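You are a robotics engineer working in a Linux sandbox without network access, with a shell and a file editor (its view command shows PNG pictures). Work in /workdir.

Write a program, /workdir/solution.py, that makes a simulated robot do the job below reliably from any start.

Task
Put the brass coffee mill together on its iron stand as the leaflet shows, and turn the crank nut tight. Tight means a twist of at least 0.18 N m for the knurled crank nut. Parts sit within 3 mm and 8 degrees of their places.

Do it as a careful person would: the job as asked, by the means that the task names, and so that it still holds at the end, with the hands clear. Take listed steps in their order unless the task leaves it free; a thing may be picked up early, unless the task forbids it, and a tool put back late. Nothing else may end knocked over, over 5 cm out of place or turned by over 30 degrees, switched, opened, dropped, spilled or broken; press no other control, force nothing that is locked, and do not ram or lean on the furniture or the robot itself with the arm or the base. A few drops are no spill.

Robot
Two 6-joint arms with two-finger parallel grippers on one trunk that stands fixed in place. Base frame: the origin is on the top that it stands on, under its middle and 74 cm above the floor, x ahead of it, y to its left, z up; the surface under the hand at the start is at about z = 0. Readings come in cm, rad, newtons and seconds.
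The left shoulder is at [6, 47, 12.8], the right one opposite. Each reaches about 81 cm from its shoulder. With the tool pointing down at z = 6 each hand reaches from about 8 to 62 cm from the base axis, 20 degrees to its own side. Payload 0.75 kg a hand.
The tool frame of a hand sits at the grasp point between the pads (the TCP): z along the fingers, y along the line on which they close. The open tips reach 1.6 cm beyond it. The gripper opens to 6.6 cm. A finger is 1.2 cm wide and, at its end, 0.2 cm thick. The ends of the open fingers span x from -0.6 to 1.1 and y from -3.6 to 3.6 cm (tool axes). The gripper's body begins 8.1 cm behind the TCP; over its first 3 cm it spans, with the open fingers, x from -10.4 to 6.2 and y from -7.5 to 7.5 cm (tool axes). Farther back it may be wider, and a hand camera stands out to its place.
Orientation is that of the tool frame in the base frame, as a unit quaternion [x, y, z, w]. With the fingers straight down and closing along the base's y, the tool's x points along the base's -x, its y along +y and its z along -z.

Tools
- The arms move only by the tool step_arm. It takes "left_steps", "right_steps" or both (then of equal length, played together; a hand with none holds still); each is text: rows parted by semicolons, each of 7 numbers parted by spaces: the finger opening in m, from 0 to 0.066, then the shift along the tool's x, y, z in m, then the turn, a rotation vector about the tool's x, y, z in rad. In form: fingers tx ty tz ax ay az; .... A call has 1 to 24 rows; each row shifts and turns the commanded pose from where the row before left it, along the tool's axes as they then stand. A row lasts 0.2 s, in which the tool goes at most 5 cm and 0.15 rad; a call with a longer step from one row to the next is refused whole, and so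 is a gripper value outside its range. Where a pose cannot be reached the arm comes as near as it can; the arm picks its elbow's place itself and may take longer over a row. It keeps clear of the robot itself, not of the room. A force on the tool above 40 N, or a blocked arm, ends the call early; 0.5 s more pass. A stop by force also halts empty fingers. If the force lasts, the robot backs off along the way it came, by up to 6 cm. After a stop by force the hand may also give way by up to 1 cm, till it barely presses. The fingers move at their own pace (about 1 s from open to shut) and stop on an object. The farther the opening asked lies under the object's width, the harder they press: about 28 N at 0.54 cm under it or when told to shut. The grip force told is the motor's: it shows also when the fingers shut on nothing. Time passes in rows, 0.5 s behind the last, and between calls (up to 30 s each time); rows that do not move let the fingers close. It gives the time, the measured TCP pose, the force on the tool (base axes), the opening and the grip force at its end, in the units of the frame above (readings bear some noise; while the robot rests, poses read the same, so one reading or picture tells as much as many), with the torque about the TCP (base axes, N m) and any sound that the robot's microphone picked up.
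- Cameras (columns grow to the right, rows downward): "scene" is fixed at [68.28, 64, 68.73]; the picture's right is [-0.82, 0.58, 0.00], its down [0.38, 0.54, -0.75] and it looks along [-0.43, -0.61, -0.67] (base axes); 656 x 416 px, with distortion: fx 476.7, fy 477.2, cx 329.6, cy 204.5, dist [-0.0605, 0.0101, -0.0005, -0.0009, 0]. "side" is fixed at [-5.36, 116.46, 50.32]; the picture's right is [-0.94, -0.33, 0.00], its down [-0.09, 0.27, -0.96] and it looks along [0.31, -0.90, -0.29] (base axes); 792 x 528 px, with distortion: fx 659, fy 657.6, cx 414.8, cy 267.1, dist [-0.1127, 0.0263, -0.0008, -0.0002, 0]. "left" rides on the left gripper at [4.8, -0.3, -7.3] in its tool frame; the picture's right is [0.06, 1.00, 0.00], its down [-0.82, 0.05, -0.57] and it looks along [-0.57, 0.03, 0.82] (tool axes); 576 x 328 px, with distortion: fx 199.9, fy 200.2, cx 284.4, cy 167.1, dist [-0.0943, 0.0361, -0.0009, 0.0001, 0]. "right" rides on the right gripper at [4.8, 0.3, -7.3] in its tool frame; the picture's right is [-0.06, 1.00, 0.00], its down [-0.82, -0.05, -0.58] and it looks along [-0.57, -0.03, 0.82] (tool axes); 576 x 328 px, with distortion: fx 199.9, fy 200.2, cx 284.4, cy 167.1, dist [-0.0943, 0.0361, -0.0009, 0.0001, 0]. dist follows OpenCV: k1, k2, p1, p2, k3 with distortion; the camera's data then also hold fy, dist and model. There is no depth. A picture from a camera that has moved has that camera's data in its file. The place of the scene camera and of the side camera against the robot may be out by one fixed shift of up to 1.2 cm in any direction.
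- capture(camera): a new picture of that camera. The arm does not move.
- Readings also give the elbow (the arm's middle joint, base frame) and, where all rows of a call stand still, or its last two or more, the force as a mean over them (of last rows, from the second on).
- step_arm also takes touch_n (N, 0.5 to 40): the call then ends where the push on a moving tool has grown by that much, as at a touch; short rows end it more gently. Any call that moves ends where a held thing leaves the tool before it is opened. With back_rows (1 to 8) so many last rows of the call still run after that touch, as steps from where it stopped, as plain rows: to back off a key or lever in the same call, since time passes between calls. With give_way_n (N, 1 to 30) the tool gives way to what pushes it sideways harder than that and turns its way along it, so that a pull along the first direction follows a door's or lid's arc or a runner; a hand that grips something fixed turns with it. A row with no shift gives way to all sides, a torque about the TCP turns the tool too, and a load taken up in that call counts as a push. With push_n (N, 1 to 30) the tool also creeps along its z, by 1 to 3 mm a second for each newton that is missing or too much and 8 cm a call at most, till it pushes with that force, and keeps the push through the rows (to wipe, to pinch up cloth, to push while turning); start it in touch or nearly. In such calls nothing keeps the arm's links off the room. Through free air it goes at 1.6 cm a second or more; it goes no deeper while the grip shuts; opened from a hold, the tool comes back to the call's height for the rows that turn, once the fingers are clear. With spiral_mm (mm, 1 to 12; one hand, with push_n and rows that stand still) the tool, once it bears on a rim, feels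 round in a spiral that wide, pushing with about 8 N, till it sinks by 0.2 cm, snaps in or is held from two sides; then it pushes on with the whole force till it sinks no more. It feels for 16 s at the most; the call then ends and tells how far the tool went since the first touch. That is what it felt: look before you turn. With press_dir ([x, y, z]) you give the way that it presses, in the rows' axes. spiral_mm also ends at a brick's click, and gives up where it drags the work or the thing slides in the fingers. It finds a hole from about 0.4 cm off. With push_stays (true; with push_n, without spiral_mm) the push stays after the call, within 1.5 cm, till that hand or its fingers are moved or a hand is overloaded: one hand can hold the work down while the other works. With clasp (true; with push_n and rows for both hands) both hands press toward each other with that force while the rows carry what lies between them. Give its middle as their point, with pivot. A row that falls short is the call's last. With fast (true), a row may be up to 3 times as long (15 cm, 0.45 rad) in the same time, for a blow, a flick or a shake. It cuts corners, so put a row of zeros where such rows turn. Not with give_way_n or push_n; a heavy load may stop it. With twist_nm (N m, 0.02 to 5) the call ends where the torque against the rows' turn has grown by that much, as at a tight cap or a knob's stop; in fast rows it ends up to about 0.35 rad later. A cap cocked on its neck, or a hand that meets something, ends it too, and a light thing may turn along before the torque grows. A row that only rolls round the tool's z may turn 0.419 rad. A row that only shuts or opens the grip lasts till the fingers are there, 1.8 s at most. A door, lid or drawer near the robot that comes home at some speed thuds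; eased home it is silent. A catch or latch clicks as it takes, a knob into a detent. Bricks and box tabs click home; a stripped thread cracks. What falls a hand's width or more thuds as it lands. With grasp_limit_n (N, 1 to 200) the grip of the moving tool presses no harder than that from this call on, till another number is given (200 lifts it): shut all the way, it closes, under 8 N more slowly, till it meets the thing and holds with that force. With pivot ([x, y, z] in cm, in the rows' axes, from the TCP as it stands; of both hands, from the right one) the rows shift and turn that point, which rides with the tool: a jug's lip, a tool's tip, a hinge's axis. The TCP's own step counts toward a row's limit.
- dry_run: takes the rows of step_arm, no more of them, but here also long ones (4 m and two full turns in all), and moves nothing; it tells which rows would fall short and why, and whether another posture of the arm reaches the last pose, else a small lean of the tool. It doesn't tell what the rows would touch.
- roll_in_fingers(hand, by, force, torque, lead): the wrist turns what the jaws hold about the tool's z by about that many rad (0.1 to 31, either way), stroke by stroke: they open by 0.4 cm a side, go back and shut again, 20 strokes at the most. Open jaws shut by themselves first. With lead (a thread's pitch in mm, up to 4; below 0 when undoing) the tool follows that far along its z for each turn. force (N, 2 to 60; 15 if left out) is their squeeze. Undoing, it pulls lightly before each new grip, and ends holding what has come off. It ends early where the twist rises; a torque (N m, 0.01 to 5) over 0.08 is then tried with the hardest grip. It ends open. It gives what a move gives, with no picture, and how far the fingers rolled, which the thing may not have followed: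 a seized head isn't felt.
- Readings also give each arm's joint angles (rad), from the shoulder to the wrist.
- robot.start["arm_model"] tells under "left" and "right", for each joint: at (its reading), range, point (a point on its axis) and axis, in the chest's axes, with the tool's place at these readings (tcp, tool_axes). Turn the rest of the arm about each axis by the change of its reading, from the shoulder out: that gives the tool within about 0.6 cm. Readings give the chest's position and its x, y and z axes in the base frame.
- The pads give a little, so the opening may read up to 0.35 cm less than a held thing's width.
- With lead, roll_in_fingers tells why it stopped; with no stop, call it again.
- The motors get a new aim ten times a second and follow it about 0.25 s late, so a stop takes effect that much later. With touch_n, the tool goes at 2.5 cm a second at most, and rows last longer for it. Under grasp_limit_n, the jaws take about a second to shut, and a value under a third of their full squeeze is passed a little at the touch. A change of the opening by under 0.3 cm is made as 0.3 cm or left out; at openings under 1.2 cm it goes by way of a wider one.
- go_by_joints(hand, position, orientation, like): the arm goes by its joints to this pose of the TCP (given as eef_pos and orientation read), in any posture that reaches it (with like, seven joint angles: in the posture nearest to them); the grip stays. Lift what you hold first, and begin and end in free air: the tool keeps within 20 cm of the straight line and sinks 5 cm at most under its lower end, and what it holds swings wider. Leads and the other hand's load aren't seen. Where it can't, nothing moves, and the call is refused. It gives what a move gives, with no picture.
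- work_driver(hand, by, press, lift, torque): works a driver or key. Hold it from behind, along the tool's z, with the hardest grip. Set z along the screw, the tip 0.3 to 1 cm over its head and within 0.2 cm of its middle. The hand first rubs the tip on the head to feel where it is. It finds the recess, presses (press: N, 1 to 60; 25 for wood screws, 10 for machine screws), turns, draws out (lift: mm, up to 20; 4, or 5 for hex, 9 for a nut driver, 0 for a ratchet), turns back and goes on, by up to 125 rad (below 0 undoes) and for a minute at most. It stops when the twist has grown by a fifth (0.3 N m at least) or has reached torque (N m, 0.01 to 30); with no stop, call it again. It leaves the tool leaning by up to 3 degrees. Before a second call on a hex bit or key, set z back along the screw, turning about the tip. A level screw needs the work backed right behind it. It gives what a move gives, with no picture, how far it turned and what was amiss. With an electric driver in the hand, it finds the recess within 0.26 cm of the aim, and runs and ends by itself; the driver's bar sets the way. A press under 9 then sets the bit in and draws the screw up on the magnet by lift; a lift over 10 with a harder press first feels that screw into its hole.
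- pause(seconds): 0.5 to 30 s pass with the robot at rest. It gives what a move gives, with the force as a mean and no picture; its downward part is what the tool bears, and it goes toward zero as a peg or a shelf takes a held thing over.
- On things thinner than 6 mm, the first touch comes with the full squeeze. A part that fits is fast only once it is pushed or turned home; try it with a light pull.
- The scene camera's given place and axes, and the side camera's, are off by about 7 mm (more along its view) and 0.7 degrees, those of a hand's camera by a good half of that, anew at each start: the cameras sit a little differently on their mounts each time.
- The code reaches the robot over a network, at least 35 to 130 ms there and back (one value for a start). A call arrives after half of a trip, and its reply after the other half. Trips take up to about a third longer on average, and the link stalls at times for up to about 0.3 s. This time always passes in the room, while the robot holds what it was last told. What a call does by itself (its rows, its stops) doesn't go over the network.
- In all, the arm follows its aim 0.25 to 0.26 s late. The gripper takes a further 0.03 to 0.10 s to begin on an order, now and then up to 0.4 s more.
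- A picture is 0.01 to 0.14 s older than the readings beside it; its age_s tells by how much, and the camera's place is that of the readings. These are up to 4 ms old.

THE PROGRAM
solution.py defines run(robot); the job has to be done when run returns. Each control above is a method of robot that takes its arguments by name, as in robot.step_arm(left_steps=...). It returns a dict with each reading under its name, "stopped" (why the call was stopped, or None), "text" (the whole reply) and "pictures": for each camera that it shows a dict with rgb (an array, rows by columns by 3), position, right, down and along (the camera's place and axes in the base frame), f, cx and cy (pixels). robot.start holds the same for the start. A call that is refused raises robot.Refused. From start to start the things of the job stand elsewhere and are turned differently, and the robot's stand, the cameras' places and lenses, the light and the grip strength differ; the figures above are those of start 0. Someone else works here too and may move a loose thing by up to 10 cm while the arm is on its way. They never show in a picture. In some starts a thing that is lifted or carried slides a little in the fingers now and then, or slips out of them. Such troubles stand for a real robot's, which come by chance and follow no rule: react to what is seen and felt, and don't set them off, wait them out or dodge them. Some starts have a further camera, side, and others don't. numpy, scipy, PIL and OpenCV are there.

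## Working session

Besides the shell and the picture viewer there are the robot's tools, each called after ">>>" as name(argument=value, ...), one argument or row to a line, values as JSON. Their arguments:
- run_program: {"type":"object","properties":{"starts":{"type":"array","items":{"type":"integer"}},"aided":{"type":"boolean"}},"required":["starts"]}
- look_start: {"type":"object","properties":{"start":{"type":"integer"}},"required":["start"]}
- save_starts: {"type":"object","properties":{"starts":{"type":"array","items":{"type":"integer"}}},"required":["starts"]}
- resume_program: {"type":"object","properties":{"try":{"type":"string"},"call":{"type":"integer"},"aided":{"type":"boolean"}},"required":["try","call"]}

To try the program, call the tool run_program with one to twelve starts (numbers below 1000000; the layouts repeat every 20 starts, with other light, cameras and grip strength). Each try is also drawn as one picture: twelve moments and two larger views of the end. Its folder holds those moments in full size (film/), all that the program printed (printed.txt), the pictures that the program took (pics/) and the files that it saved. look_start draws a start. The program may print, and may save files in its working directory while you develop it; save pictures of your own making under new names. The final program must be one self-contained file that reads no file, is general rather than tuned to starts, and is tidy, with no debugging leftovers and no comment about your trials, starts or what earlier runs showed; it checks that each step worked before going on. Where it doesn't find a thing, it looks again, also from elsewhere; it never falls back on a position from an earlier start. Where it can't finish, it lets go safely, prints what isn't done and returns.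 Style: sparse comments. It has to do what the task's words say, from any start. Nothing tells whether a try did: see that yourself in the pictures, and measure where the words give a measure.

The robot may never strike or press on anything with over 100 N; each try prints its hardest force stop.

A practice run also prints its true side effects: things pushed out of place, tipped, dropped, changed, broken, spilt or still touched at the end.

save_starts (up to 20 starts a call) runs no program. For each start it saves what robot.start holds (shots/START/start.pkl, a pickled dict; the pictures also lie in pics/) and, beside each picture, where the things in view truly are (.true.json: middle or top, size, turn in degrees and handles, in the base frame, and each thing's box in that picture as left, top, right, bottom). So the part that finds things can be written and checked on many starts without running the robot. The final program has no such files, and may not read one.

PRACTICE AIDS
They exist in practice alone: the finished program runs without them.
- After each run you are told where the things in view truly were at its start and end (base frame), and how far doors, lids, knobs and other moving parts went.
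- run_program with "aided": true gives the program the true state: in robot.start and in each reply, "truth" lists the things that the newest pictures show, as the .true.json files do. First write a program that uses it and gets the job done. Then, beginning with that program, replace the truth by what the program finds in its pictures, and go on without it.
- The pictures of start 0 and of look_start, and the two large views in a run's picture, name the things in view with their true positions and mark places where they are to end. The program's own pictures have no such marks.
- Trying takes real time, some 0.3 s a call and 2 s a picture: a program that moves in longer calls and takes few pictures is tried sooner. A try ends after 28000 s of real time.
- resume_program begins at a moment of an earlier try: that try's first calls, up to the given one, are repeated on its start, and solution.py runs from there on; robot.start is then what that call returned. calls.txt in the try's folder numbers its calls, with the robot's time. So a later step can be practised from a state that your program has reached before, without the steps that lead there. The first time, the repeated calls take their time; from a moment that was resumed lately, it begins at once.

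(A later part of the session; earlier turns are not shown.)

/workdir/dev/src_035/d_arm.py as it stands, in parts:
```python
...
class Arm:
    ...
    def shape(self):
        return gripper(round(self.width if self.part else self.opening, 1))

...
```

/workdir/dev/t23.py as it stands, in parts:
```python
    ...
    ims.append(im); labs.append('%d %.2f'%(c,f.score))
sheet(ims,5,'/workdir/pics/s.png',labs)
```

>>> run_program(
  starts=[100,101,102,103,104,105,106,107,108,109],
  aided=false,
)

```text
start 100: the program ran to its end; ended at 1008 s after 1006 calls; force stops 0; side effects: none; picture: runs/035_start100/film.png
truly, at the start (base frame, cm): iron mill stand middle [33.1, -0.6, 3.0], turned -84.0 degrees; brass grounds cup middle [35.4, 33.6, 3.1], turned -32.0 degrees; brass burr housing middle [29.0, 25.0, 2.5], turned -90.0 degrees; steel burr spindle middle [44.0, -11.0, 8.4], turned -90.0 degrees; steel ring burr middle [28.9, 10.0, 2.4], turned -45.0 degrees; engraved hopper barrel middle [45.2, -4.1, 4.7], turned -91.0 degrees; spoked spindle bearing middle [51.2, 29.8, 2.6], turned -41.0 degrees; domed mill cover middle [47.8, -26.8, 2.1], turned 29.0 degrees; brass mill crank middle [39.6, -19.8, 2.9], turned 76.0 degrees; knurled crank nut middle [44.1, 10.7, 2.1], turned -113.0 degrees; white prep board middle [37.0, 2.0, 1.3], turned -90.0 degrees; coffee mill leaflet middle [62.8, 2.0, 13.3], turned -90.0 degrees; oblong dish middle [36.0, -41.0, 1.0], turned -90.0 degrees; olive soap middle [44.0, -41.0, 1.4], turned -90.0 degrees
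truly, at the end (base frame, cm): iron mill stand middle [33.1, -0.6, 3.0], turned -84.0 degrees; brass grounds cup middle [33.1, -0.7, 5.0], turned -126.0 degrees; brass burr housing middle [33.1, -0.8, 7.9], turned -122.0 degrees; steel burr spindle middle [33.0, -0.7, 13.7], turned 46.0 degrees; steel ring burr middle [33.0, -0.8, 9.4], turned -2.0 degrees; engraved hopper barrel middle [32.9, -0.8, 12.7], turned -85.0 degrees; spoked spindle bearing middle [33.0, -0.7, 17.0], turned -85.0 degrees; domed mill cover middle [33.0, -0.7, 17.4], turned 55.0 degrees; brass mill crank middle [30.1, 1.5, 20.2], turned 143.0 degrees; knurled crank nut middle [32.9, -0.7, 20.5], turned -17.0 degrees; oblong dish middle [36.0, -41.0, 1.0], turned -90.0 degrees; olive soap middle [44.0, -41.0, 1.4], turned -90.0 degrees
The mill is put together and its nut is tight.

start 101: the program ran to its end; ended at 1046 s after 977 calls; force stops 0; side effects: none; picture: runs/035_start101/film.png
truly, at the start (base frame, cm): iron mill stand middle [34.0, 2.0, 3.0], turned -90.0 degrees; brass grounds cup middle [25.5, 13.5, 3.6], turned 100.0 degrees; brass burr housing middle [29.0, 25.0, 2.5], turned -90.0 degrees; steel burr spindle middle [44.0, -11.0, 8.4], turned -90.0 degrees; steel ring burr middle [20.2, 6.1, 1.8], turned -132.0 degrees; engraved hopper barrel middle [40.3, 20.2, 4.7], turned 79.0 degrees; spoked spindle bearing middle [47.5, 30.9, 2.6], turned -106.0 degrees; domed mill cover middle [37.4, -20.1, 2.1], turned 120.0 degrees; brass mill crank middle [48.2, -21.2, 2.9], turned 63.0 degrees; knurled crank nut middle [44.6, 11.6, 2.1], turned 179.0 degrees; white prep board middle [37.0, 2.0, 1.3], turned -90.0 degrees; coffee mill leaflet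 middle [62.8, 2.0, 13.3], turned -90.0 degrees; oblong dish middle [36.0, -41.0, 1.0], turned -90.0 degrees; olive soap middle [44.0, -41.0, 1.4], turned -90.0 degrees
truly, at the end (base frame, cm): iron mill stand middle [34.0, 2.0, 3.0], turned -90.0 degrees; brass grounds cup middle [34.1, 2.0, 5.0], turned 107.0 degrees; brass burr housing middle [34.1, 2.1, 7.9], turned -103.0 degrees; steel burr spindle middle [34.1, 2.1, 13.7], turned 139.0 degrees; steel ring burr middle [34.2, 2.1, 9.4], turned 162.0 degrees; engraved hopper barrel middle [34.1, 2.0, 12.7], turned 71.0 degrees; spoked spindle bearing middle [34.1, 2.1, 17.0], turned -140.0 degrees; domed mill cover middle [34.1, 2.1, 17.4], turned 125.0 degrees; brass mill crank middle [32.4, -1.1, 20.2], turned -119.0 degrees; knurled crank nut middle [34.1, 2.0, 20.5], turned -156.0 degrees; oblong dish middle [36.0, -41.0, 1.0], turned -90.0 degrees; olive soap middle [44.0, -41.0, 1.4], turned -90.0 degrees
Setback: the ring has fallen
The mill is put together and its nut is tight.

start 102: the program ran to its end; ended at 890 s after 838 calls; force stops 0; side effects: none; picture: runs/035_start102/film.png
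truly, at the start (base frame, cm): iron mill stand middle [34.0, -8.0, 3.0], turned -90.0 degrees; brass grounds cup middle [34.1, 7.4, 3.6], turned -51.0 degrees; brass burr housing middle [29.0, 15.0, 2.5], turned -90.0 degrees; steel burr spindle middle [44.0, -21.0, 8.4], turned -90.0 degrees; steel ring burr middle [21.1, -1.4, 2.1], turned 142.0 degrees; engraved hopper barrel middle [46.7, 0.5, 4.7], turned -47.0 degrees; spoked spindle bearing middle [40.6, 23.2, 2.2], turned 6.0 degrees; domed mill cover middle [29.0, -31.0, 2.1], turned -90.0 degrees; brass mill crank middle [42.2, -28.4, 2.9], turned 65.0 degrees; knurled crank nut middle [47.3, -6.0, 2.1], turned -174.0 degrees; white prep board middle [37.0, -8.0, 1.3], turned -90.0 degrees; coffee mill leaflet middle [62.8, -8.0, 13.3], turned -90.0 degrees; oblong dish middle [36.0, -51.0, 1.0], turned -90.0 degrees; olive soap middle [44.0, -51.0, 1.4], turned -90.0 degrees; checked napkin middle [62.3, -50.9, 2.9], its own corners [[64.6, -51.9, 0.1], [60.4, -63.5, 0.1], [66.9, -53.1, 0.8], [61.5, -37.6, 0.1]], 17% lying open
truly, at the end (base frame, cm): iron mill stand middle [34.0, -8.0, 3.0], turned -90.0 degrees; brass grounds cup middle [34.0, -8.1, 5.0], turned -54.0 degrees; brass burr housing middle [34.0, -8.1, 7.9], turned -91.0 degrees; steel burr spindle middle [34.0, -8.1, 13.6], turned -34.0 degrees; steel ring burr middle [34.0, -8.1, 9.4], turned 63.0 degrees; engraved hopper barrel middle [33.9, -8.0, 12.7], turned -56.0 degrees; spoked spindle bearing middle [33.9, -8.1, 17.0], turned -115.0 degrees; domed mill cover middle [33.9, -8.1, 17.4], turned -79.0 degrees; brass mill crank middle [30.6, -6.7, 20.2], turned 158.0 degrees; knurled crank nut middle [33.9, -8.1, 20.5], turned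 30.0 degrees; oblong dish middle [36.0, -51.0, 1.0], turned -90.0 degrees; olive soap middle [44.0, -51.0, 1.4], turned -90.0 degrees; white prep board middle [37.0, -8.0, 1.3], turned -90.0 degrees
The mill is put together and its nut is tight.

start 103: the program ran to its end; ended at 908 s after 880 calls; force stops 0; side effects: none; picture: runs/035_start103/film.png
truly, at the start (base frame, cm): iron mill stand middle [29.0, -3.0, 3.0], turned -90.0 degrees; brass grounds cup middle [21.7, 12.3, 3.6], turned -41.0 degrees; brass burr housing middle [24.0, 20.0, 2.5], turned -90.0 degrees; steel burr spindle middle [39.0, -16.0, 8.4], turned -90.0 degrees; steel ring burr middle [18.7, -8.8, 2.4], turned -43.0 degrees; engraved hopper barrel middle [42.4, -3.8, 4.7], turned -88.0 degrees; spoked spindle bearing middle [37.4, 20.6, 2.6], turned -54.0 degrees; domed mill cover middle [24.0, -26.0, 2.1], turned -90.0 degrees; brass mill crank middle [38.6, -24.5, 2.9], turned 0.0 degrees; knurled crank nut middle [34.1, -11.7, 2.1], turned -105.0 degrees; white prep board middle [32.0, -3.0, 1.3], turned -90.0 degrees; coffee mill leaflet middle [58.3, -4.5, 13.3], turned -90.0 degrees; oblong dish middle [31.0, -46.0, 1.0], turned -90.0 degrees; olive soap middle [39.0, -46.0, 1.4], turned -90.0 degrees; checked napkin middle [57.3, -45.9, 2.9], its own corners [[59.6, -46.9, 0.1], [55.4, -58.5, 0.1], [61.9, -48.1, 0.8], [56.5, -32.6, 0.1]], 17% lying open
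truly, at the end (base frame, cm): iron mill stand middle [29.0, -3.0, 3.0], turned -90.0 degrees; brass grounds cup middle [29.1, -3.0, 5.0], turned -39.0 degrees; brass burr housing middle [29.2, -3.1, 7.9], turned -96.0 degrees; steel burr spindle middle [29.2, -3.1, 13.6], turned 66.0 degrees; steel ring burr middle [29.2, -3.1, 9.4], turned -45.0 degrees; engraved hopper barrel middle [29.2, -3.1, 12.7], turned -74.0 degrees; spoked spindle bearing middle [29.2, -3.1, 17.0], turned -86.0 degrees; domed mill cover middle [29.2, -3.2, 17.5], turned -71.0 degrees; brass mill crank middle [25.7, -2.3, 20.2], turned 168.0 degrees; knurled crank nut middle [29.2, -3.1, 20.5], turned 88.0 degrees; oblong dish middle [31.0, -46.0, 1.0], turned -90.0 degrees; olive soap middle [39.0, -46.0, 1.4], turned -90.0 degrees; white prep board middle [32.0, -3.0, 1.3], turned -90.0 degrees
The mill is put together and its nut is tight.

start 104: the program ran to its end; ended at 1091 s after 977 calls; force stops 0; side effects: none; picture: runs/035_start104/film.png
truly, at the start (base frame, cm): iron mill stand middle [21.1, 1.2, 3.0], turned -136.0 degrees; brass grounds cup middle [22.7, 16.2, 3.6], turned 74.0 degrees; brass burr housing middle [19.0, 25.0, 2.5], turned -90.0 degrees; steel burr spindle middle [34.0, -11.0, 8.4], turned -90.0 degrees; steel ring burr middle [19.0, -11.0, 2.4], turned -90.0 degrees; engraved hopper barrel middle [36.0, 11.2, 4.7], turned -15.0 degrees; spoked spindle bearing middle [33.7, 34.3, 1.7], turned -91.0 degrees; domed mill cover middle [41.4, -25.2, 2.1], turned 116.0 degrees; brass mill crank middle [37.0, -2.3, 2.9], turned 29.0 degrees; knurled crank nut middle [28.6, -13.0, 2.1], turned 61.0 degrees; white prep board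 middle [27.0, 2.0, 1.3], turned -90.0 degrees; coffee mill leaflet middle [52.8, 2.0, 13.3], turned -90.0 degrees
truly, at the end (base frame, cm): iron mill stand middle [21.1, 1.2, 3.0], turned -136.0 degrees; brass grounds cup middle [21.1, 1.2, 5.0], turned 79.0 degrees; brass burr housing middle [21.2, 1.3, 7.9], turned -72.0 degrees; steel burr spindle middle [21.2, 1.2, 13.6], turned 38.0 degrees; steel ring burr middle [21.2, 1.3, 9.4], turned -124.0 degrees; engraved hopper barrel middle [21.3, 1.3, 12.7], turned -36.0 degrees; spoked spindle bearing middle [21.2, 1.3, 17.0], turned -96.0 degrees; domed mill cover middle [21.2, 1.2, 17.4], turned -134.0 degrees; brass mill crank middle [18.9, -1.5, 20.2], turned -131.0 degrees; knurled crank nut middle [21.2, 1.2, 20.5], turned 42.0 degrees; oblong dish middle [26.0, -41.0, 1.0], turned -90.0 degrees; olive soap middle [34.0, -41.0, 1.4], turned -90.0 degrees; checked napkin middle [52.3, -40.9, 2.9], its own corners [[54.6, -41.9, 0.1], [50.4, -53.5, 0.1], [56.9, -43.1, 0.8], [51.5, -27.6, 0.1]], 17% lying open; white prep board middle [27.0, 2.0, 1.3], turned -90.0 degrees
Setback: the cup is not where it was
Setback: the cover is not on its seat
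The mill is put together and its nut is tight.

start 105: the program ran to its end; ended at 977 s after 870 calls; force stops 0; side effects: none; picture: runs/035_start105/film.png
truly, at the start (base frame, cm): iron mill stand middle [29.0, -3.0, 3.0], turned -90.0 degrees; brass grounds cup middle [25.1, 13.2, 3.6], turned -177.0 degrees; brass burr housing middle [14.7, 15.9, 1.5], turned -84.0 degrees; steel burr spindle middle [39.0, -16.0, 8.4], turned -90.0 degrees; steel ring burr middle [17.7, 1.8, 2.4], turned 51.0 degrees; engraved hopper barrel middle [41.9, -4.6, 4.7], turned 13.0 degrees; spoked spindle bearing middle [42.3, 24.8, 2.6], turned -69.0 degrees; domed mill cover middle [42.9, -32.3, 2.1], turned 57.0 degrees; brass mill crank middle [35.9, -23.4, 2.9], turned 38.0 degrees; knurled crank nut middle [43.5, 4.5, 2.1], turned -2.0 degrees; white prep board middle [32.0, -3.0, 1.3], turned -90.0 degrees; coffee mill leaflet middle [57.8, -3.0, 13.3], turned -90.0 degrees; olive soap middle [39.0, -46.0, 1.4], turned -90.0 degrees; oblong dish middle [31.0, -46.0, 1.0], turned -90.0 degrees
truly, at the end (base frame, cm): iron mill stand middle [29.0, -3.0, 3.0], turned -90.0 degrees; brass grounds cup middle [29.1, -3.0, 5.0], turned -174.0 degrees; brass burr housing middle [29.1, -3.1, 7.9], turned -103.0 degrees; steel burr spindle middle [29.1, -3.1, 13.6], turned 73.0 degrees; steel ring burr middle [29.2, -3.1, 9.4], turned 58.0 degrees; engraved hopper barrel middle [29.1, -3.1, 12.7], turned 17.0 degrees; spoked spindle bearing middle [29.1, -3.1, 17.0], turned -97.0 degrees; domed mill cover middle [29.1, -3.1, 17.4], turned 40.0 degrees; brass mill crank middle [25.5, -2.8, 20.2], turned 175.0 degrees; knurled crank nut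 middle [29.0, -3.1, 20.5], turned -45.0 degrees; oblong dish middle [31.0, -46.0, 1.0], turned -90.0 degrees; olive soap middle [39.0, -46.0, 1.4], turned -90.0 degrees; white prep board middle [32.0, -3.0, 1.3], turned -90.0 degrees
Setback: the cup is not where it was
The mill is put together and its nut is tight.

start 106: the program ran to its end; ended at 892 s after 889 calls; force stops 0; side effects: none; picture: runs/035_start106/film.png
truly, at the start (base frame, cm): iron mill stand middle [22.7, -0.7, 3.0], turned 93.0 degrees; brass grounds cup middle [15.9, 12.2, 3.6], turned -114.0 degrees; brass burr housing middle [19.0, 20.0, 2.5], turned -90.0 degrees; steel burr spindle middle [34.0, -16.0, 8.4], turned -90.0 degrees; steel ring burr middle [10.0, -5.3, 1.8], turned -30.0 degrees; engraved hopper barrel middle [35.2, 6.5, 4.7], turned 168.0 degrees; spoked spindle bearing middle [38.0, 28.3, 2.1], turned -28.0 degrees; domed mill cover middle [22.7, -24.4, 2.1], turned -179.0 degrees; brass mill crank middle [36.6, -3.3, 2.9], turned -176.0 degrees; knurled crank nut middle [25.5, -12.4, 2.1], turned 8.0 degrees; white prep board middle [27.0, -3.0, 1.3], turned -90.0 degrees; coffee mill leaflet middle [52.8, -3.0, 13.3], turned -90.0 degrees
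truly, at the end (base frame, cm): iron mill stand middle [22.7, -0.7, 3.0], turned 93.0 degrees; brass grounds cup middle [22.7, -0.8, 5.0], turned -133.0 degrees; brass burr housing middle [22.8, -0.8, 7.9], turned -116.0 degrees; steel burr spindle middle [22.7, -0.8, 13.7], turned 151.0 degrees; steel ring burr middle [22.7, -0.8, 9.4], turned -97.0 degrees; engraved hopper barrel middle [22.7, -0.7, 12.7], turned 172.0 degrees; spoked spindle bearing middle [22.7, -0.8, 17.0], turned -144.0 degrees; domed mill cover middle [22.6, -0.8, 17.4], turned -169.0 degrees; brass mill crank middle [19.2, 0.3, 20.2], turned 162.0 degrees; knurled crank nut middle [22.6, -0.8, 20.5], turned 49.0 degrees; oblong dish middle [26.0, -46.0, 1.0], turned -90.0 degrees; olive soap middle [34.0, -46.0, 1.4], turned -90.0 degrees; checked napkin middle [52.3, -45.9, 2.9], its own corners [[54.7, -46.9, 0.1], [50.4, -58.5, 0.1], [56.9, -48.1, 0.8], [51.5, -32.6, 0.1]], 17% lying open; white prep board middle [27.0, -3.0, 1.3], turned -90.0 degrees
The mill is put together and its nut is tight.

start 107: the program ran to its end; ended at 1044 s after 1043 calls; force stops 0; side effects: none; picture: runs/035_start107/film.png
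truly, at the start (base frame, cm): iron mill stand middle [34.0, -8.0, 3.0], turned -90.0 degrees; brass grounds cup middle [34.5, 21.9, 3.6], turned -81.0 degrees; brass burr housing middle [29.0, 15.0, 2.5], turned -90.0 degrees; steel burr spindle middle [44.0, -21.0, 8.4], turned -90.0 degrees; steel ring burr middle [24.2, -13.3, 2.4], turned -9.0 degrees; engraved hopper barrel middle [42.4, 12.1, 4.7], turned 176.0 degrees; spoked spindle bearing middle [44.1, 20.3, 2.6], turned -73.0 degrees; domed mill cover middle [32.8, -24.2, 2.1], turned -83.0 degrees; brass mill crank middle [43.7, -11.4, 2.9], turned 89.0 degrees; knurled crank nut middle [38.5, 1.2, 2.1], turned -104.0 degrees; white prep board middle [37.0, -8.0, 1.3], turned -90.0 degrees; coffee mill leaflet middle [63.3, -8.4, 13.3], turned -90.0 degrees; oblong dish middle [36.0, -51.0, 1.0], turned -90.0 degrees; olive soap middle [44.0, -51.0, 1.4], turned -90.0 degrees
truly, at the end (base frame, cm): iron mill stand middle [34.0, -8.0, 3.0], turned -90.0 degrees; brass grounds cup middle [34.1, -8.1, 5.0], turned -96.0 degrees; brass burr housing middle [34.1, -8.1, 7.9], turned -108.0 degrees; steel burr spindle middle [34.0, -8.1, 13.6], turned 62.0 degrees; steel ring burr middle [34.2, -8.1, 9.4], turned -52.0 degrees; engraved hopper barrel middle [34.1, -8.1, 12.7], turned -169.0 degrees; spoked spindle bearing middle [34.1, -8.2, 17.0], turned -172.0 degrees; domed mill cover middle [34.1, -8.1, 17.6], turned -101.0 degrees; brass mill crank middle [30.6, -7.2, 20.2], turned 164.0 degrees; knurled crank nut middle [34.0, -8.2, 20.5], turned -121.0 degrees; oblong dish middle [36.0, -51.0, 1.0], turned -90.0 degrees; olive soap middle [44.0, -51.0, 1.4], turned -90.0 degrees; white prep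 board middle [37.0, -8.0, 1.3], turned -90.0 degrees
Setback: the cover is not on its seat
The right hand could not go back: the right hand was stopped on its way
The mill is put together and its nut is tight.

start 108: the program ran to its end; ended at 988 s after 910 calls; force stops 0; side effects: none; picture: runs/035_start108/film.png
truly, at the start (base frame, cm): iron mill stand middle [34.0, -8.0, 3.0], turned -90.0 degrees; brass grounds cup middle [33.5, 6.1, 3.6], turned -76.0 degrees; brass burr housing middle [26.2, 10.5, 2.5], turned 93.0 degrees; steel burr spindle middle [44.0, -21.0, 8.4], turned -90.0 degrees; steel ring burr middle [23.1, -12.6, 2.4], turned -61.0 degrees; engraved hopper barrel middle [45.1, 9.2, 4.7], turned 85.0 degrees; spoked spindle bearing middle [39.0, 22.9, 2.3], turned 139.0 degrees; domed mill cover middle [29.0, -31.0, 2.1], turned -90.0 degrees; brass mill crank middle [46.5, -30.4, 2.9], turned 20.0 degrees; knurled crank nut middle [45.4, -11.1, 2.1], turned -17.0 degrees; white prep board middle [37.0, -8.0, 1.3], turned -90.0 degrees; coffee mill leaflet middle [62.8, -8.0, 13.3], turned -90.0 degrees; oblong dish middle [36.0, -51.0, 1.0], turned -90.0 degrees; olive soap middle [44.0, -51.0, 1.4], turned -90.0 degrees
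truly, at the end (base frame, cm): iron mill stand middle [34.0, -8.0, 3.0], turned -90.0 degrees; brass grounds cup middle [34.0, -8.1, 5.0], turned -89.0 degrees; brass burr housing middle [34.1, -8.1, 7.9], turned 79.0 degrees; steel burr spindle middle [34.0, -8.1, 13.6], turned 61.0 degrees; steel ring burr middle [34.0, -8.1, 9.4], turned -65.0 degrees; engraved hopper barrel middle [34.0, -8.1, 12.7], turned 32.0 degrees; spoked spindle bearing middle [34.0, -8.2, 17.0], turned 2.0 degrees; domed mill cover middle [34.1, -8.1, 17.5], turned -80.0 degrees; brass mill crank middle [30.6, -7.0, 20.2], turned 162.0 degrees; knurled crank nut middle [34.0, -8.1, 20.5], turned -76.0 degrees; oblong dish middle [36.0, -51.0, 1.0], turned -90.0 degrees; olive soap middle [44.0, -51.0, 1.4], turned -90.0 degrees; white prep board middle [37.0, -8.0, 1.3], turned -90.0 degrees
The mill is put together and its nut is tight.

start 109: the program ran to its end; ended at 1190 s after 1099 calls; force stops 0; side effects: none; picture: runs/035_start109/film.png
truly, at the start (base frame, cm): iron mill stand middle [34.0, -3.0, 3.0], turned -90.0 degrees; brass grounds cup middle [26.5, 11.8, 3.6], turned -73.0 degrees; brass burr housing middle [29.0, 20.0, 2.5], turned -90.0 degrees; steel burr spindle middle [44.0, -16.0, 8.4], turned -90.0 degrees; steel ring burr middle [23.1, -2.4, 2.4], turned 36.0 degrees; engraved hopper barrel middle [41.2, 12.4, 4.7], turned -172.0 degrees; spoked spindle bearing middle [41.5, 29.9, 1.4], turned -55.0 degrees; domed mill cover middle [31.4, -22.2, 2.1], turned -128.0 degrees; brass mill crank middle [45.4, -23.3, 2.9], turned 2.0 degrees; knurled crank nut middle [42.9, 2.7, 2.1], turned 156.0 degrees; white prep board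 middle [37.0, -3.0, 1.3], turned -90.0 degrees; coffee mill leaflet middle [63.2, -3.9, 13.3], turned -90.0 degrees; oblong dish middle [36.0, -46.0, 1.0], turned -90.0 degrees; olive soap middle [44.0, -46.0, 1.4], turned -90.0 degrees
truly, at the end (base frame, cm): iron mill stand middle [34.0, -3.0, 3.0], turned -90.0 degrees; brass grounds cup middle [34.0, -3.1, 5.0], turned -86.0 degrees; brass burr housing middle [34.0, -3.1, 7.9], turned -129.0 degrees; steel burr spindle middle [33.9, -3.1, 13.7], turned -16.0 degrees; steel ring burr middle [33.9, -3.1, 9.4], turned 15.0 degrees; engraved hopper barrel middle [33.9, -3.1, 12.7], turned 138.0 degrees; spoked spindle bearing middle [33.9, -3.1, 17.0], turned -123.0 degrees; domed mill cover middle [33.9, -3.0, 17.5], turned -103.0 degrees; brass mill crank middle [30.3, -2.8, 20.2], turned 175.0 degrees; knurled crank nut middle [33.8, -3.1, 20.5], turned 6.0 degrees; oblong dish middle [36.0, -46.0, 1.0], turned -90.0 degrees; olive soap middle [44.0, -46.0, 1.4], turned -90.0 degrees
Setback: the ring is not where it was
The mill is put together and its nut is tight.
```

View /workdir/runs/035_start107/film.png

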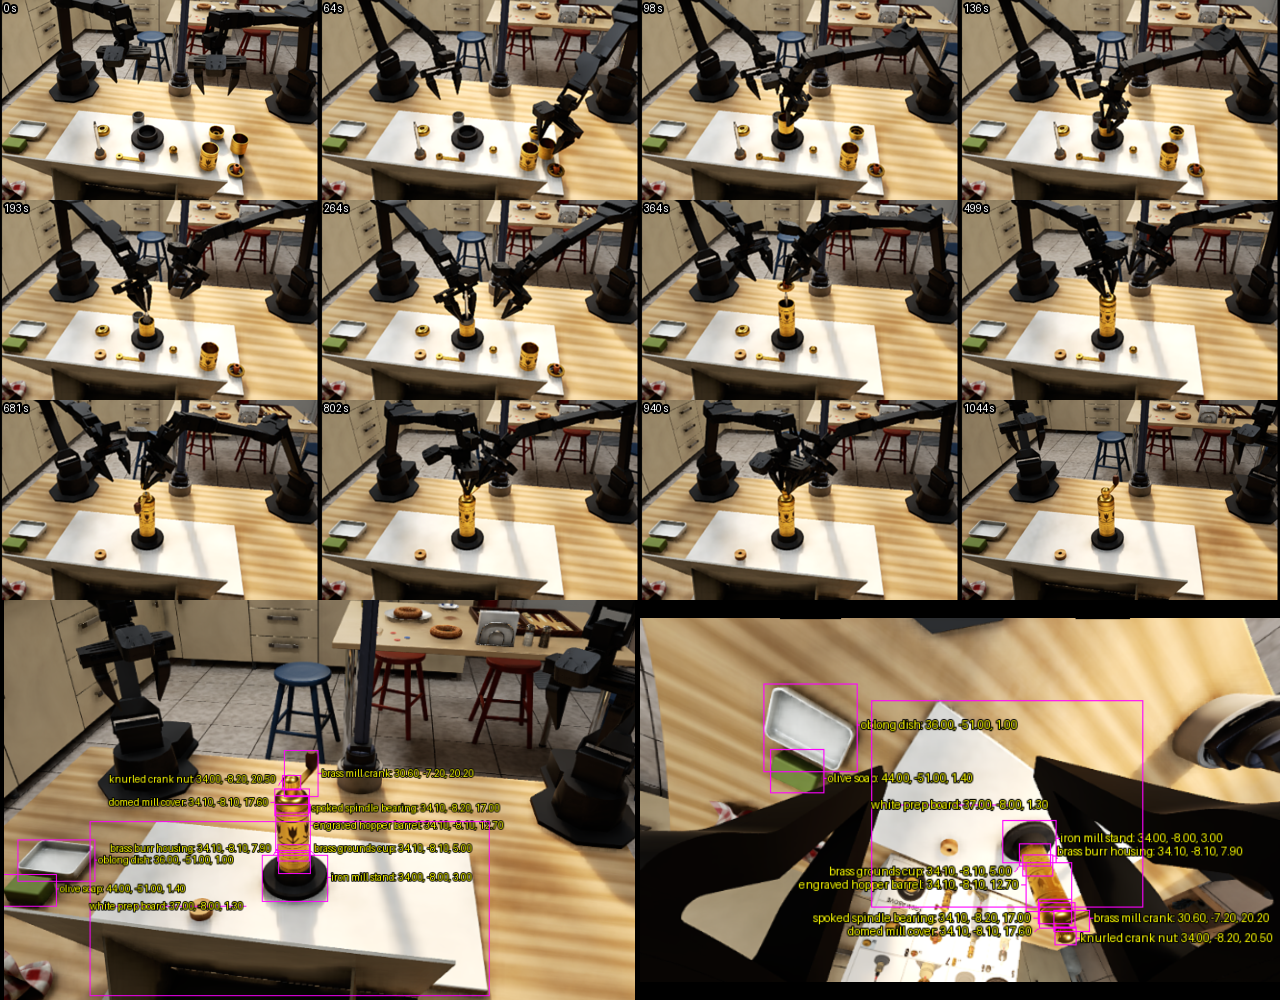

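```bash
cd /workdir; ls runs/035_start107 runs/035_start107/film; ls runs/035_start107/pics | wc -l; tail -12 runs/035_start107/calls.txt | cut -c1-400; cat runs/035_start107/printed.txt
```

```text
runs/035_start107:
calls.txt
film
film.png
pics
printed.txt
solution.py

runs/035_start107/film:
00_0s.png
01_64s.png
02_98s.png
03_136s.png
04_193s.png
05_264s.png
06_364s.png
07_499s.png
08_681s.png
09_802s.png
10_940s.png
11_1044s.png
448
1032 1025.2 s step_arm
1033 1026.8 s step_arm
1034 1028.1 s step_arm
1035 1028.9 s step_arm
1036 1030.3 s step_arm
1037 1034.4 s step_arm
1038 1036.0 s step_arm
1039 1036.1 s capture
1040 1036.2 s capture
1041 1040.5 s step_arm
1042 1043.4 s step_arm
1043 1044.3 s step_arm
Setback: the cover is not on its seat
The right hand could not go back: the right hand was stopped on its way
The mill is put together and its nut is tight.
```

```bash
cd /workdir && ls runs/035_start107/pics | grep png | tr '\n' ' ' | cut -c1-4000; echo; grep -n capture runs/035_start107/calls.txt | awk '{printf "%s:%s ", $1, $2}' | sed 's/[0-9]*:\([0-9]*:\)/\1/g' | cut -c1-3000; cat dev/devlib.py
```

```text
000_left.png 000_right.png 000_scene.png 000_side.png 005_left.png 007_left.png 009_left.png 012_left.png 014_left.png 017_right.png 020_right.png 022_right.png 024_right.png 027_right.png 032_left.png 034_left.png 039_left.png 042_left.png 043_right.png 045_left.png 046_right.png 049_left.png 050_right.png 073_left.png 074_right.png 075_left.png 076_right.png 081_left.png 082_right.png 1005_right.png 1018_right.png 1031_right.png 1047_right.png 1062_right.png 1068_right.png 1079_right.png 1094_left.png 1095_right.png 115_left.png 116_right.png 117_left.png 118_right.png 126_left.png 127_right.png 132_left.png 133_right.png 150_left.png 151_right.png 154_left.png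 155_right.png 158_left.png 160_left.png 165_left.png 168_left.png 169_right.png 171_left.png 172_right.png 178_left.png 179_right.png 190_left.png 191_right.png 195_left.png 196_right.png 199_right.png 201_right.png 207_right.png 209_right.png 210_left.png 212_right.png 213_left.png 217_right.png 218_left.png 241_right.png 242_left.png 245_right.png 246_left.png 250_right.png 252_right.png 256_right.png 258_right.png 259_left.png 262_right.png 263_left.png 298_right.png 299_left.png 303_right.png 304_left.png 315_right.png 316_left.png 319_right.png 320_left.png 324_right.png 326_right.png 330_right.png 333_right.png 334_left.png 336_right.png 337_left.png 362_right.png 363_left.png 367_right.png 368_left.png 387_right.png 388_left.png 391_right.png 392_left.png 395_left.png 397_left.png 404_left.png 406_left.png 407_right.png 409_left.png 410_right.png 416_left.png 417_right.png 419_left.png 420_right.png 448_left.png 449_right.png 454_left.png 455_right.png 478_left.png 479_right.png 483_left.png 484_right.png 487_right.png 489_right.png 494_right.png 496_right.png 497_left.png 499_right.png 500_left.png 504_right.png 505_left.png 520_right.png 521_left.png 525_right.png 526_left.png 545_right.png 546_left.png 556_right.png 557_left.png 560_right.png 561_left.png 575_right.png 576_left.png 595_right.png 596_left.png 598_right.png 600_right.png 605_right.png 607_right.png 608_left.png 612_right.png 613_left.png 635_right.png 636_left.png 639_right.png 640_left.png 670_right.png 671_left.png 682_right.png 683_left.png 686_right.png 687_left.png 705_right.png 706_left.png 708_right.png 710_right.png 712_right.png 714_right.png 717_right.png 723_right.png 726_right.png 727_left.png 729_right.png 730_left.png 733_right.png 734_left.png 744_right.png 745_left.png 748_right.png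 749_left.png 768_right.png 769_left.png 772_right.png 773_left.png 776_left.png 779_left.png 784_left.png 786_left.png 787_right.png 789_left.png 790_right.png 799_left.png 800_right.png 812_left.png 813_right.png 816_left.png 817_right.png 824_right.png 826_right.png 833_right.png 841_right.png 847_right.png 853_right.png 860_right.png 868_right.png 873_right.png 881_right.png 889_right.png 897_right.png 906_right.png 911_right.png 920_right.png 925_right.png 932_right.png 938_right.png 947_right.png 954_right.png 961_right.png 968_right.png 979_right.png 991_right.png 

4:5.9 6:7.8 8:9.6 10:11.5 12:13.3 15:16.3 17:18.1 19:20.0 21:21.8 23:23.6 27:61.2 29:62.8 33:67.2 35:70.8 36:71.0 38:72.5 39:72.7 42:74.9 43:75.1 63:90.9 64:91.1 65:91.2 66:91.4 70:94.2 71:94.4 100:117.2 101:117.4 102:117.5 103:117.7 110:123.4 111:123.6 116:127.2 117:127.4 132:140.1 133:140.3 136:142.7 137:142.9 139:146.0 141:147.3 146:152.3 148:155.3 149:155.5 151:156.8 152:157.0 158:161.8 159:162.0 169:170.1 170:170.3 173:173.0 174:173.1 177:178.3 179:179.6 184:184.4 186:187.2 187:187.4 189:188.8 190:189.0 194:191.7 195:191.9 216:209.0 217:209.2 220:212.4 221:212.6 224:216.7 226:218.0 230:222.4 232:225.3 233:225.5 235:227.1 236:227.3 269:255.8 270:256.0 274:259.2 275:259.5 285:268.1 286:268.4 289:272.0 290:272.2 293:279.3 295:280.5 299:284.9 302:291.6 303:291.9 305:293.5 306:293.6 329:313.9 330:314.1 334:317.4 335:317.6 353:333.2 354:333.4 357:335.9 358:336.1 361:340.7 363:342.0 369:347.8 371:351.4 372:351.7 374:353.0 375:353.3 381:357.7 382:357.9 384:358.9 385:359.1 412:381.1 413:381.3 417:384.4 418:384.6 441:403.2 442:403.4 445:406.2 446:406.4 449:411.0 451:412.2 456:417.2 458:420.5 459:420.7 461:422.1 462:422.4 466:425.1 467:425.3 481:436.9 482:437.2 486:440.1 487:440.4 505:455.1 506:455.3 516:464.2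 517:464.4 520:467.4 521:467.6 534:483.3 535:483.5 553:503.2 554:503.5 556:506.0 558:507.3 563:512.6 565:513.8 566:514.0 570:519.6 571:519.9 592:537.2 593:537.4 596:539.8 597:540.0 626:563.9 627:564.2 638:573.5 639:573.7 642:576.8 643:577.1 660:596.1 661:596.3 663:597.7 665:600.1 667:603.3 669:607.2 672:610.4 677:615.7 680:623.8 681:624.1 683:625.6 684:626.0 687:628.1 688:628.3 698:636.4 699:636.8 702:639.0 703:639.3 721:654.1 722:654.4 725:656.9 726:657.2 729:663.5 732:665.5 737:670.1 739:673.3 740:673.5 742:674.9 743:675.1 751:681.3 752:681.6 764:690.8 765:691.1 768:693.8 769:694.0 776:711.1 778:712.5 784:722.4 792:734.6 798:743.9 804:752.5 810:761.4 818:773.1 823:781.5 831:793.8 838:805.8 846:817.3 855:831.4 860:840.2 868:850.2 873:859.5 880:870.9 886:881.1 894:892.4 901:902.3 908:912.2 915:922.2 926:935.9 937:945.4 951:957.8 964:969.1 977:980.0 992:991.7 1007:1004.0 1013:1008.5 1024:1018.1 1039:1036.1 1040:1036.2 

# ---- DEV helpers
import pickle, time, traceback
np.set_printoptions(suppress=True, linewidth=220, precision=2)
NAMES = dict(stand='iron mill stand', cup='brass grounds cup', housing='brass burr housing', spindle='steel burr spindle', ring='steel ring burr', barrel='engraved hopper barrel', bearing='spoked spindle bearing', cover='domed mill cover', crank='brass mill crank', nut='knurled crank nut')
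SHORT = {v: k for k, v in NAMES.items()}
LOG, TRUTH, SPY = [], {}, []
class Spy:
    def __init__(s, robot):
        s.robot, s.start, s.Refused, s.n, s.pics, s.t = robot, robot.start, robot.Refused, 0, 0, 0
        s.note(robot.start); SPY[:] = [s]
    def note(s, r):
        for t in r.get('truth') or []:
            if t['name'] in SHORT: TRUTH[SHORT[t['name']]] = t
    def __getattr__(s, name):
        def call(**kw):
            r = getattr(s.robot, name)(**kw); s.n += 1; s.note(r); s.t = r.get('t', s.t)
            if r.get('stopped'): note('  STOPPED', r['stopped'].replace('; the commanded pose is now the measured one', ''))
            snd = [l for l in r.get('text', '').split('\n') if not l.startswith(('left', 'right', 'chest', 't:', 'taken', 'stops so far')) and l != r.get('stopped')]
            if snd: note('  TEXT', snd)
            if s.n > MAX_CALLS + 100: raise Enough()
            if name == 'capture':
                s.pics += 1; LOG.append(dict(call=s.n, cam=kw['camera'], truth={k: dict(v) for k, v in TRUTH.items()}, fits=[]))
            return r
        return call
def note(*a): print('[%d]' % SPY[0].n if SPY else '', *a)
def tstr(n):
    t = TRUTH.get(n); return '| true %s t%s y%.0f' % (t['centre'], t['tilt'], t['yaw']) if t else ''
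def swing(a, b):
    k = np.cross(a, b)
    return rot(unit(k) * np.arctan2(norm(k), np.dot(a, b)))
def dev_fit(result, uv, w):
    result.uv, result.w = uv, w
    return result
def tpose(n, truth=None, axis=UP):
    t = (truth or TRUTH)[n]; c = np.array(t['centre'], float) - axis * SIZE[n][1] / 2
    R = swing(UP, axis) @ rot_z(t['yaw'] * DEG)
    if n == 'crank': c -= R[:, 0] * 3.6
    return pose(c, R)
def overlay(view, fits):
    if LOG: LOG[-1].update(T=view.T.copy(), hidden=np.packbits(view.hidden > 0.5), fits=[dict(T=f.T, score=f.score, uv=getattr(f, 'uv', np.zeros((0, 2))).astype(np.float32), w=getattr(f, 'w', np.zeros(0)).astype(np.float16)) for f in fits])
def note_map(job, names=None):
    out = []
    for n in names or SHAPES:
        sp = job.map.spots.get(n)
        out.append('%s %s' % (n, 'MISSING' if sp is None else '%.2f%s%s' % (sp.support, ' t%.0f' % (tilt(sp.T) / DEG) if tilt(sp.T) > 0.1 else '', ' e%.1f' % norm(sp.T[:3, 3] - tpose(n, axis=sp.T[:3, 2])[:3, 3]) if n in TRUTH else ' %s' % sp.T[:3, 3].round(0))))
    note('map', ', '.join(out))
def note_grasp(arm, name, G):
    note('grasp miss', inv(arm.tool)[:3, :3] @ (apply(G, PAD) - apply(arm.tool, PAD)))
def note_gauge(g, part, mate, target, height, scores, trust):
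    true = ''
    if g.name in TRUTH and mate in TRUTH:
        U = g.room.stack[mate]; m = tpose(mate, axis=U[:3, 2]); t = tpose(g.name, axis=part[:3, 2])[:3, 3] - apply(m, (0, 0, height - U[2, 3]))
        true = 'true %s t%s/%s' % (t, TRUTH[g.name]['tilt'], TRUTH[mate]['tilt'])
    note('gauge', g.name, mate, part[:3, 3] - target, 't%.1f' % (tilt(part) / DEG), true, (100 * scores).astype(int).tolist(), '' if min(trust) > 0.4 else 'trust %s' % np.array(trust).round(1))
def note_verdicts(name, verdicts):
    note('verdict', name, ' '.join('%.0f:t%.0f,y%.0f(%.2f)' % (w, tilt(f.T) / DEG, np.arctan2(f.T[1, 2], f.T[0, 2]) / DEG, f.score) for w, f in sorted(verdicts, key=lambda v: -v[0])[:5]), tstr(name))
def nut_truth():
    if 'nut' not in TRUTH or 'crank' not in TRUTH: return ''
    return '| n-c %d cr %d t%d %s' % (wrap(TRUTH['nut']['yaw'] - TRUTH['crank']['yaw'], 360), TRUTH['crank']['yaw'], TRUTH['crank']['tilt'], TRUTH['nut']['centre'])
def true_offsets():
    return '| ' + ' '.join('%s %d,%d' % (n[:3], *np.round(10 * (np.array(TRUTH[n]['centre']) - TRUTH['stand']['centre'])[:2])) for n in ('cup', 'housing', 'barrel', 'bearing', 'cover', 'nut') if n in TRUTH)
class Pick(pickle.Pickler):
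    def persistent_id(s, o):
        if isinstance(o, Spy): return 'robot'
        if isinstance(o, type) and globals().get(o.__name__) is o and o.__module__ == Job.__module__: return o.__name__
class Unpick(pickle.Unpickler):
    def persistent_load(s, n): return (SPY[0] if SPY else None) if n == 'robot' else globals()[n]
def checkpoint(job, name):
    arms = job.room.arms; keep = [(a.view.img, a.reply) for a in arms]
    for a in arms: a.view.img, a.reply = None, {k: v for k, v in a.reply.items() if k != 'pictures'}
    with open('state_%s_%d.pkl' % (name, SPY[0].n), 'wb') as f: Pick(f).dump((job, TRUTH, SPY[0].n))
    for a, (i, r) in zip(arms, keep): a.view.img, a.reply = i, r
    note('CHECKPOINT', name, 't %.0f cpu %.0f' % (SPY[0].t, time.process_time()))
MOVES = []
_play = Arm.play
def play(s, aims, **o):
    rec = dict(n=SPY[0].n if SPY else 0, side=s.side, part=s.part, aim0=s.aim.copy(), q0=s.q.copy(), aims=np.array(aims), way=s.way.copy(), opts=o, opening=s.opening)
    try: return _play(s, aims, **o)
    finally: MOVES.append(dict(rec, q=s.q.copy(), stopped=s.reply.get('stopped'), force=s.reply[s.side + '_contact_force'], torque=s.reply[s.side + '_wrist_torque'], width=s.width, tool=s.tool))
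Arm.play = play
RESUME, STOP_AT, MAX_CALLS = None, None, 1400
class Enough(BaseException): pass
_checkpoint = checkpoint
def checkpoint(job, name):
    _checkpoint(job, name)
    if name == STOP_AT or SPY[0].n > MAX_CALLS: raise Enough()
_run, _Job = run, Job
def run(robot):
    global Job
    spy = Spy(robot)
    try:
        if RESUME:
            job, truth, spy.n = Unpick(open(RESUME, 'rb')).load(); TRUTH.update(truth)
            Scout.survey = lambda s: None
            _Job.__init__ = lambda s, robot: s.__dict__.update(job.__dict__)
        _run(spy)
    except Enough: pass
    except Exception: print(traceback.format_exc()[-900:])
    finally:
        pickle.dump(LOG, open('log.pkl', 'wb')); pickle.dump(MOVES, open('moves.pkl', 'wb'))
        print('END calls %d pics %d cpu %.0f' % (spy.n, spy.pics, time.process_time()), ' '.join('%s%s' % (n[:3], TRUTH[n]['centre']) for n in TRUTH if n in ('stand', 'cover', 'nut')))
```

```bash
cd /workdir && cat > dev/sheet.py <<'EOF'
import sys, cv2, numpy as np, glob
run, cols, box = sys.argv[1], int(sys.argv[2]), [int(v) for v in sys.argv[3].split(',')]
ims = []
for n in sys.argv[4:]:
    f = glob.glob('runs/%s/pics/%s_*.png' % (run, n))[0]
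    im = cv2.imread(f)[box[1]:box[3], box[0]:box[2]]
    s = (1500 // cols) / im.shape[1]
    im = cv2.resize(im, None, fx=s, fy=s, interpolation=cv2.INTER_CUBIC)
    cv2.putText(im, f.split('/')[-1][:-4], (3, 14), 0, 0.5, (0, 0, 255), 1)
    ims.append(im)
while len(ims) % cols: ims.append(ims[0] * 0)
cv2.imwrite('pics/s.png', np.vstack([np.hstack(ims[i:i + cols]) for i in range(0, len(ims), cols)]))
EOF
python3 dev/sheet.py 035_start107 5 190,40,390,240 521 526 546 557 561 576 596 608 613 636 640 671 683 687 706
```

```text
(no output)
```

View /workdir/pics/s.png

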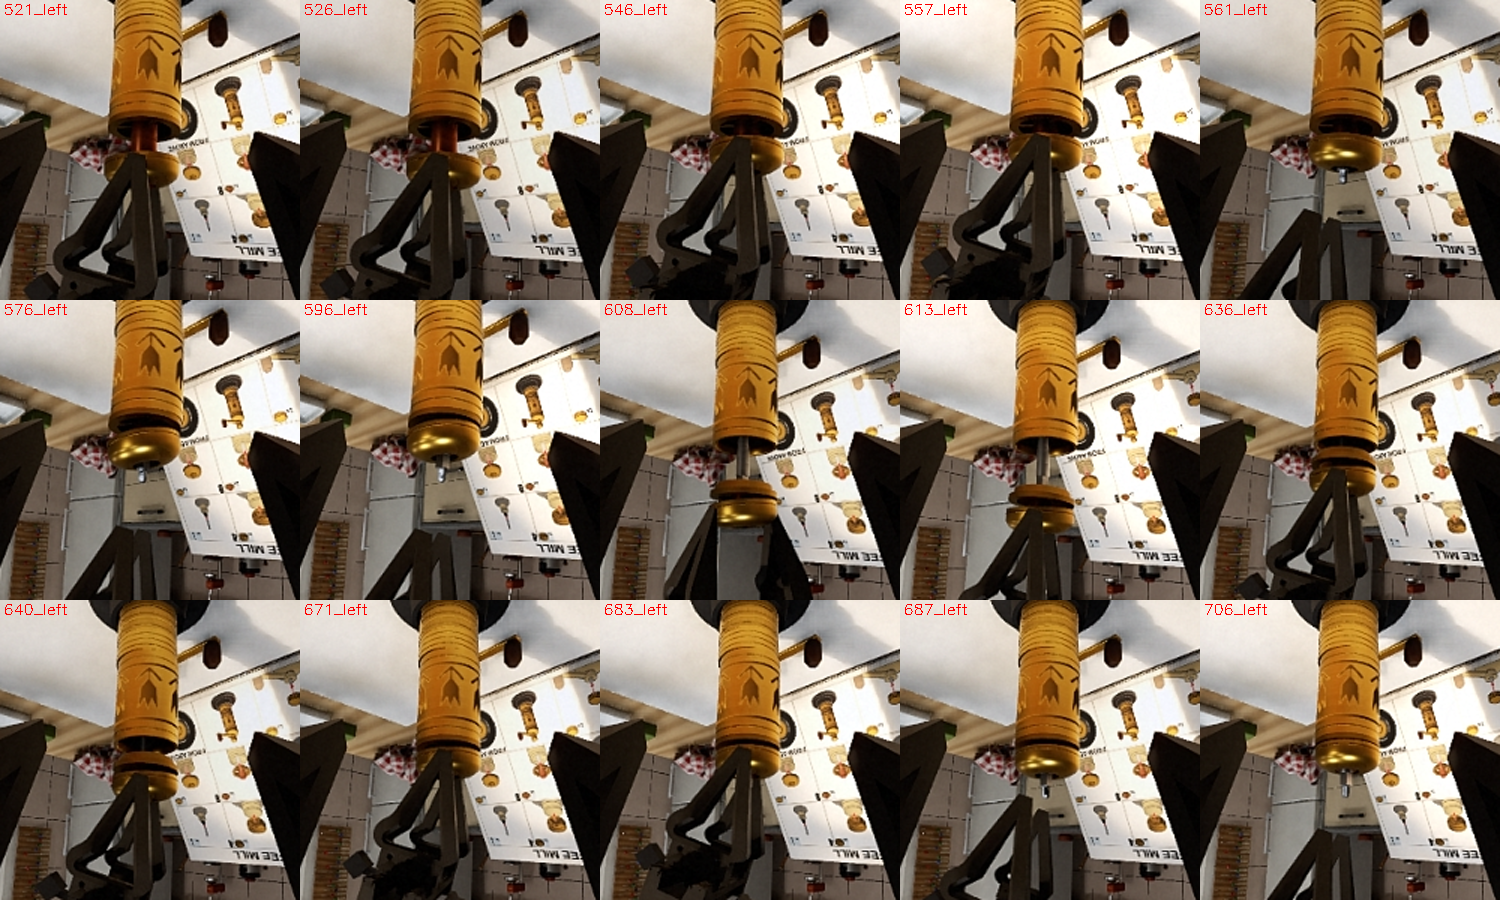

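```bash
cd /workdir && ls runs/035_start104/pics | grep png | sed 's/.png//' | sort -n | awk -F_ '$1>430 && $1<760' | tr '\n' ' '; echo; for r in runs/03[0-4]_*; do grep -H "gauge cover bearing\|\] push\|Setback\|released.*" $r/printed.txt | awk '/gauge cover/{c=1} c&&/push/{print}' | head -3; done | cut -c1-200 | head -40
```

```text
432_right 433_left 435_right 436_left 439_right 440_left 466_right 467_left 481_right 482_left 494_right 495_left 498_right 499_left 521_right 522_left 525_left 529_left 535_left 536_left 537_right 541_left 542_right 565_left 566_right 569_left 570_right 580_left 581_right 592_left 593_right 596_left 597_right 613_left 614_right 630_left 631_right 633_left 635_left 637_left 640_right 642_right 646_right 649_right 650_left 652_right 653_left 656_right 657_left 669_right 670_left 680_right 681_left 684_right 685_left 687_right 689_right 695_right 697_right 698_left 701_right 702_left 705_right 706_left 735_right 736_left 737_right 738_left 742_right 743_left 754_right 755_left 758_right 759_left 
runs/032_start2/printed.txt:[487] push [ 0.31  0.39 -0.21] [1.1, 1.3, 24.5]
runs/032_start2/printed.txt:[488] push [-0.   -0.    0.54] [-5.3, -6.6, -4.3]
runs/032_start2/printed.txt:[488] push [-0.   -0.    0.54] [-5.3, -6.6, -4.3]
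runs/032_start9/printed.txt:[606] push [ 0.15  0.24 -0.44] [2.2, 0.7, 23.7]
runs/032_start9/printed.txt:[607] push [-0.05  0.1   0.21] [-5.3, -7.7, -3.8]
runs/032_start9/printed.txt:[608] push [-0.11  0.07  2.35] [-6.0, -8.5, -4.4]
runs/033_start13/printed.txt:[813] push [ 0.26  0.26 -0.45] [-0.5, 1.1, 22.7]
runs/033_start13/printed.txt:[814] push [-0.02 -0.09  0.29] [-5.0, -6.9, -3.8]
runs/033_start13/printed.txt:[815] push [-0.02 -0.07  2.3 ] [-5.4, -6.2, -4.1]
runs/034_start31/printed.txt:[413] push [-0.    0.22 -0.76] [-0.1, 0.4, 22.0]
runs/034_start31/printed.txt:[414] push [-0.09 -0.14  0.18] [-2.1, -7.4, -3.1]
runs/034_start31/printed.txt:[415] push [-0.06 -0.11  2.26] [-0.8, -8.6, -3.3]
runs/034_start38/printed.txt:[468] push [ 0.16  0.45 -0.2 ] [0.7, 2.0, 25.1]
runs/034_start38/printed.txt:[469] push [0.09 0.18 0.56] [-3.8, -6.7, -2.8]
runs/034_start38/printed.txt:[469] push [0.09 0.18 0.56] [-3.8, -6.7, -2.8]
```

```bash
cd /workdir && python3 dev/sheet.py 035_start104 5 190,40,390,240 542 566 570 581 593 597 614 631 633 635 637 640 642 646 650
```

```text
(no output)
```

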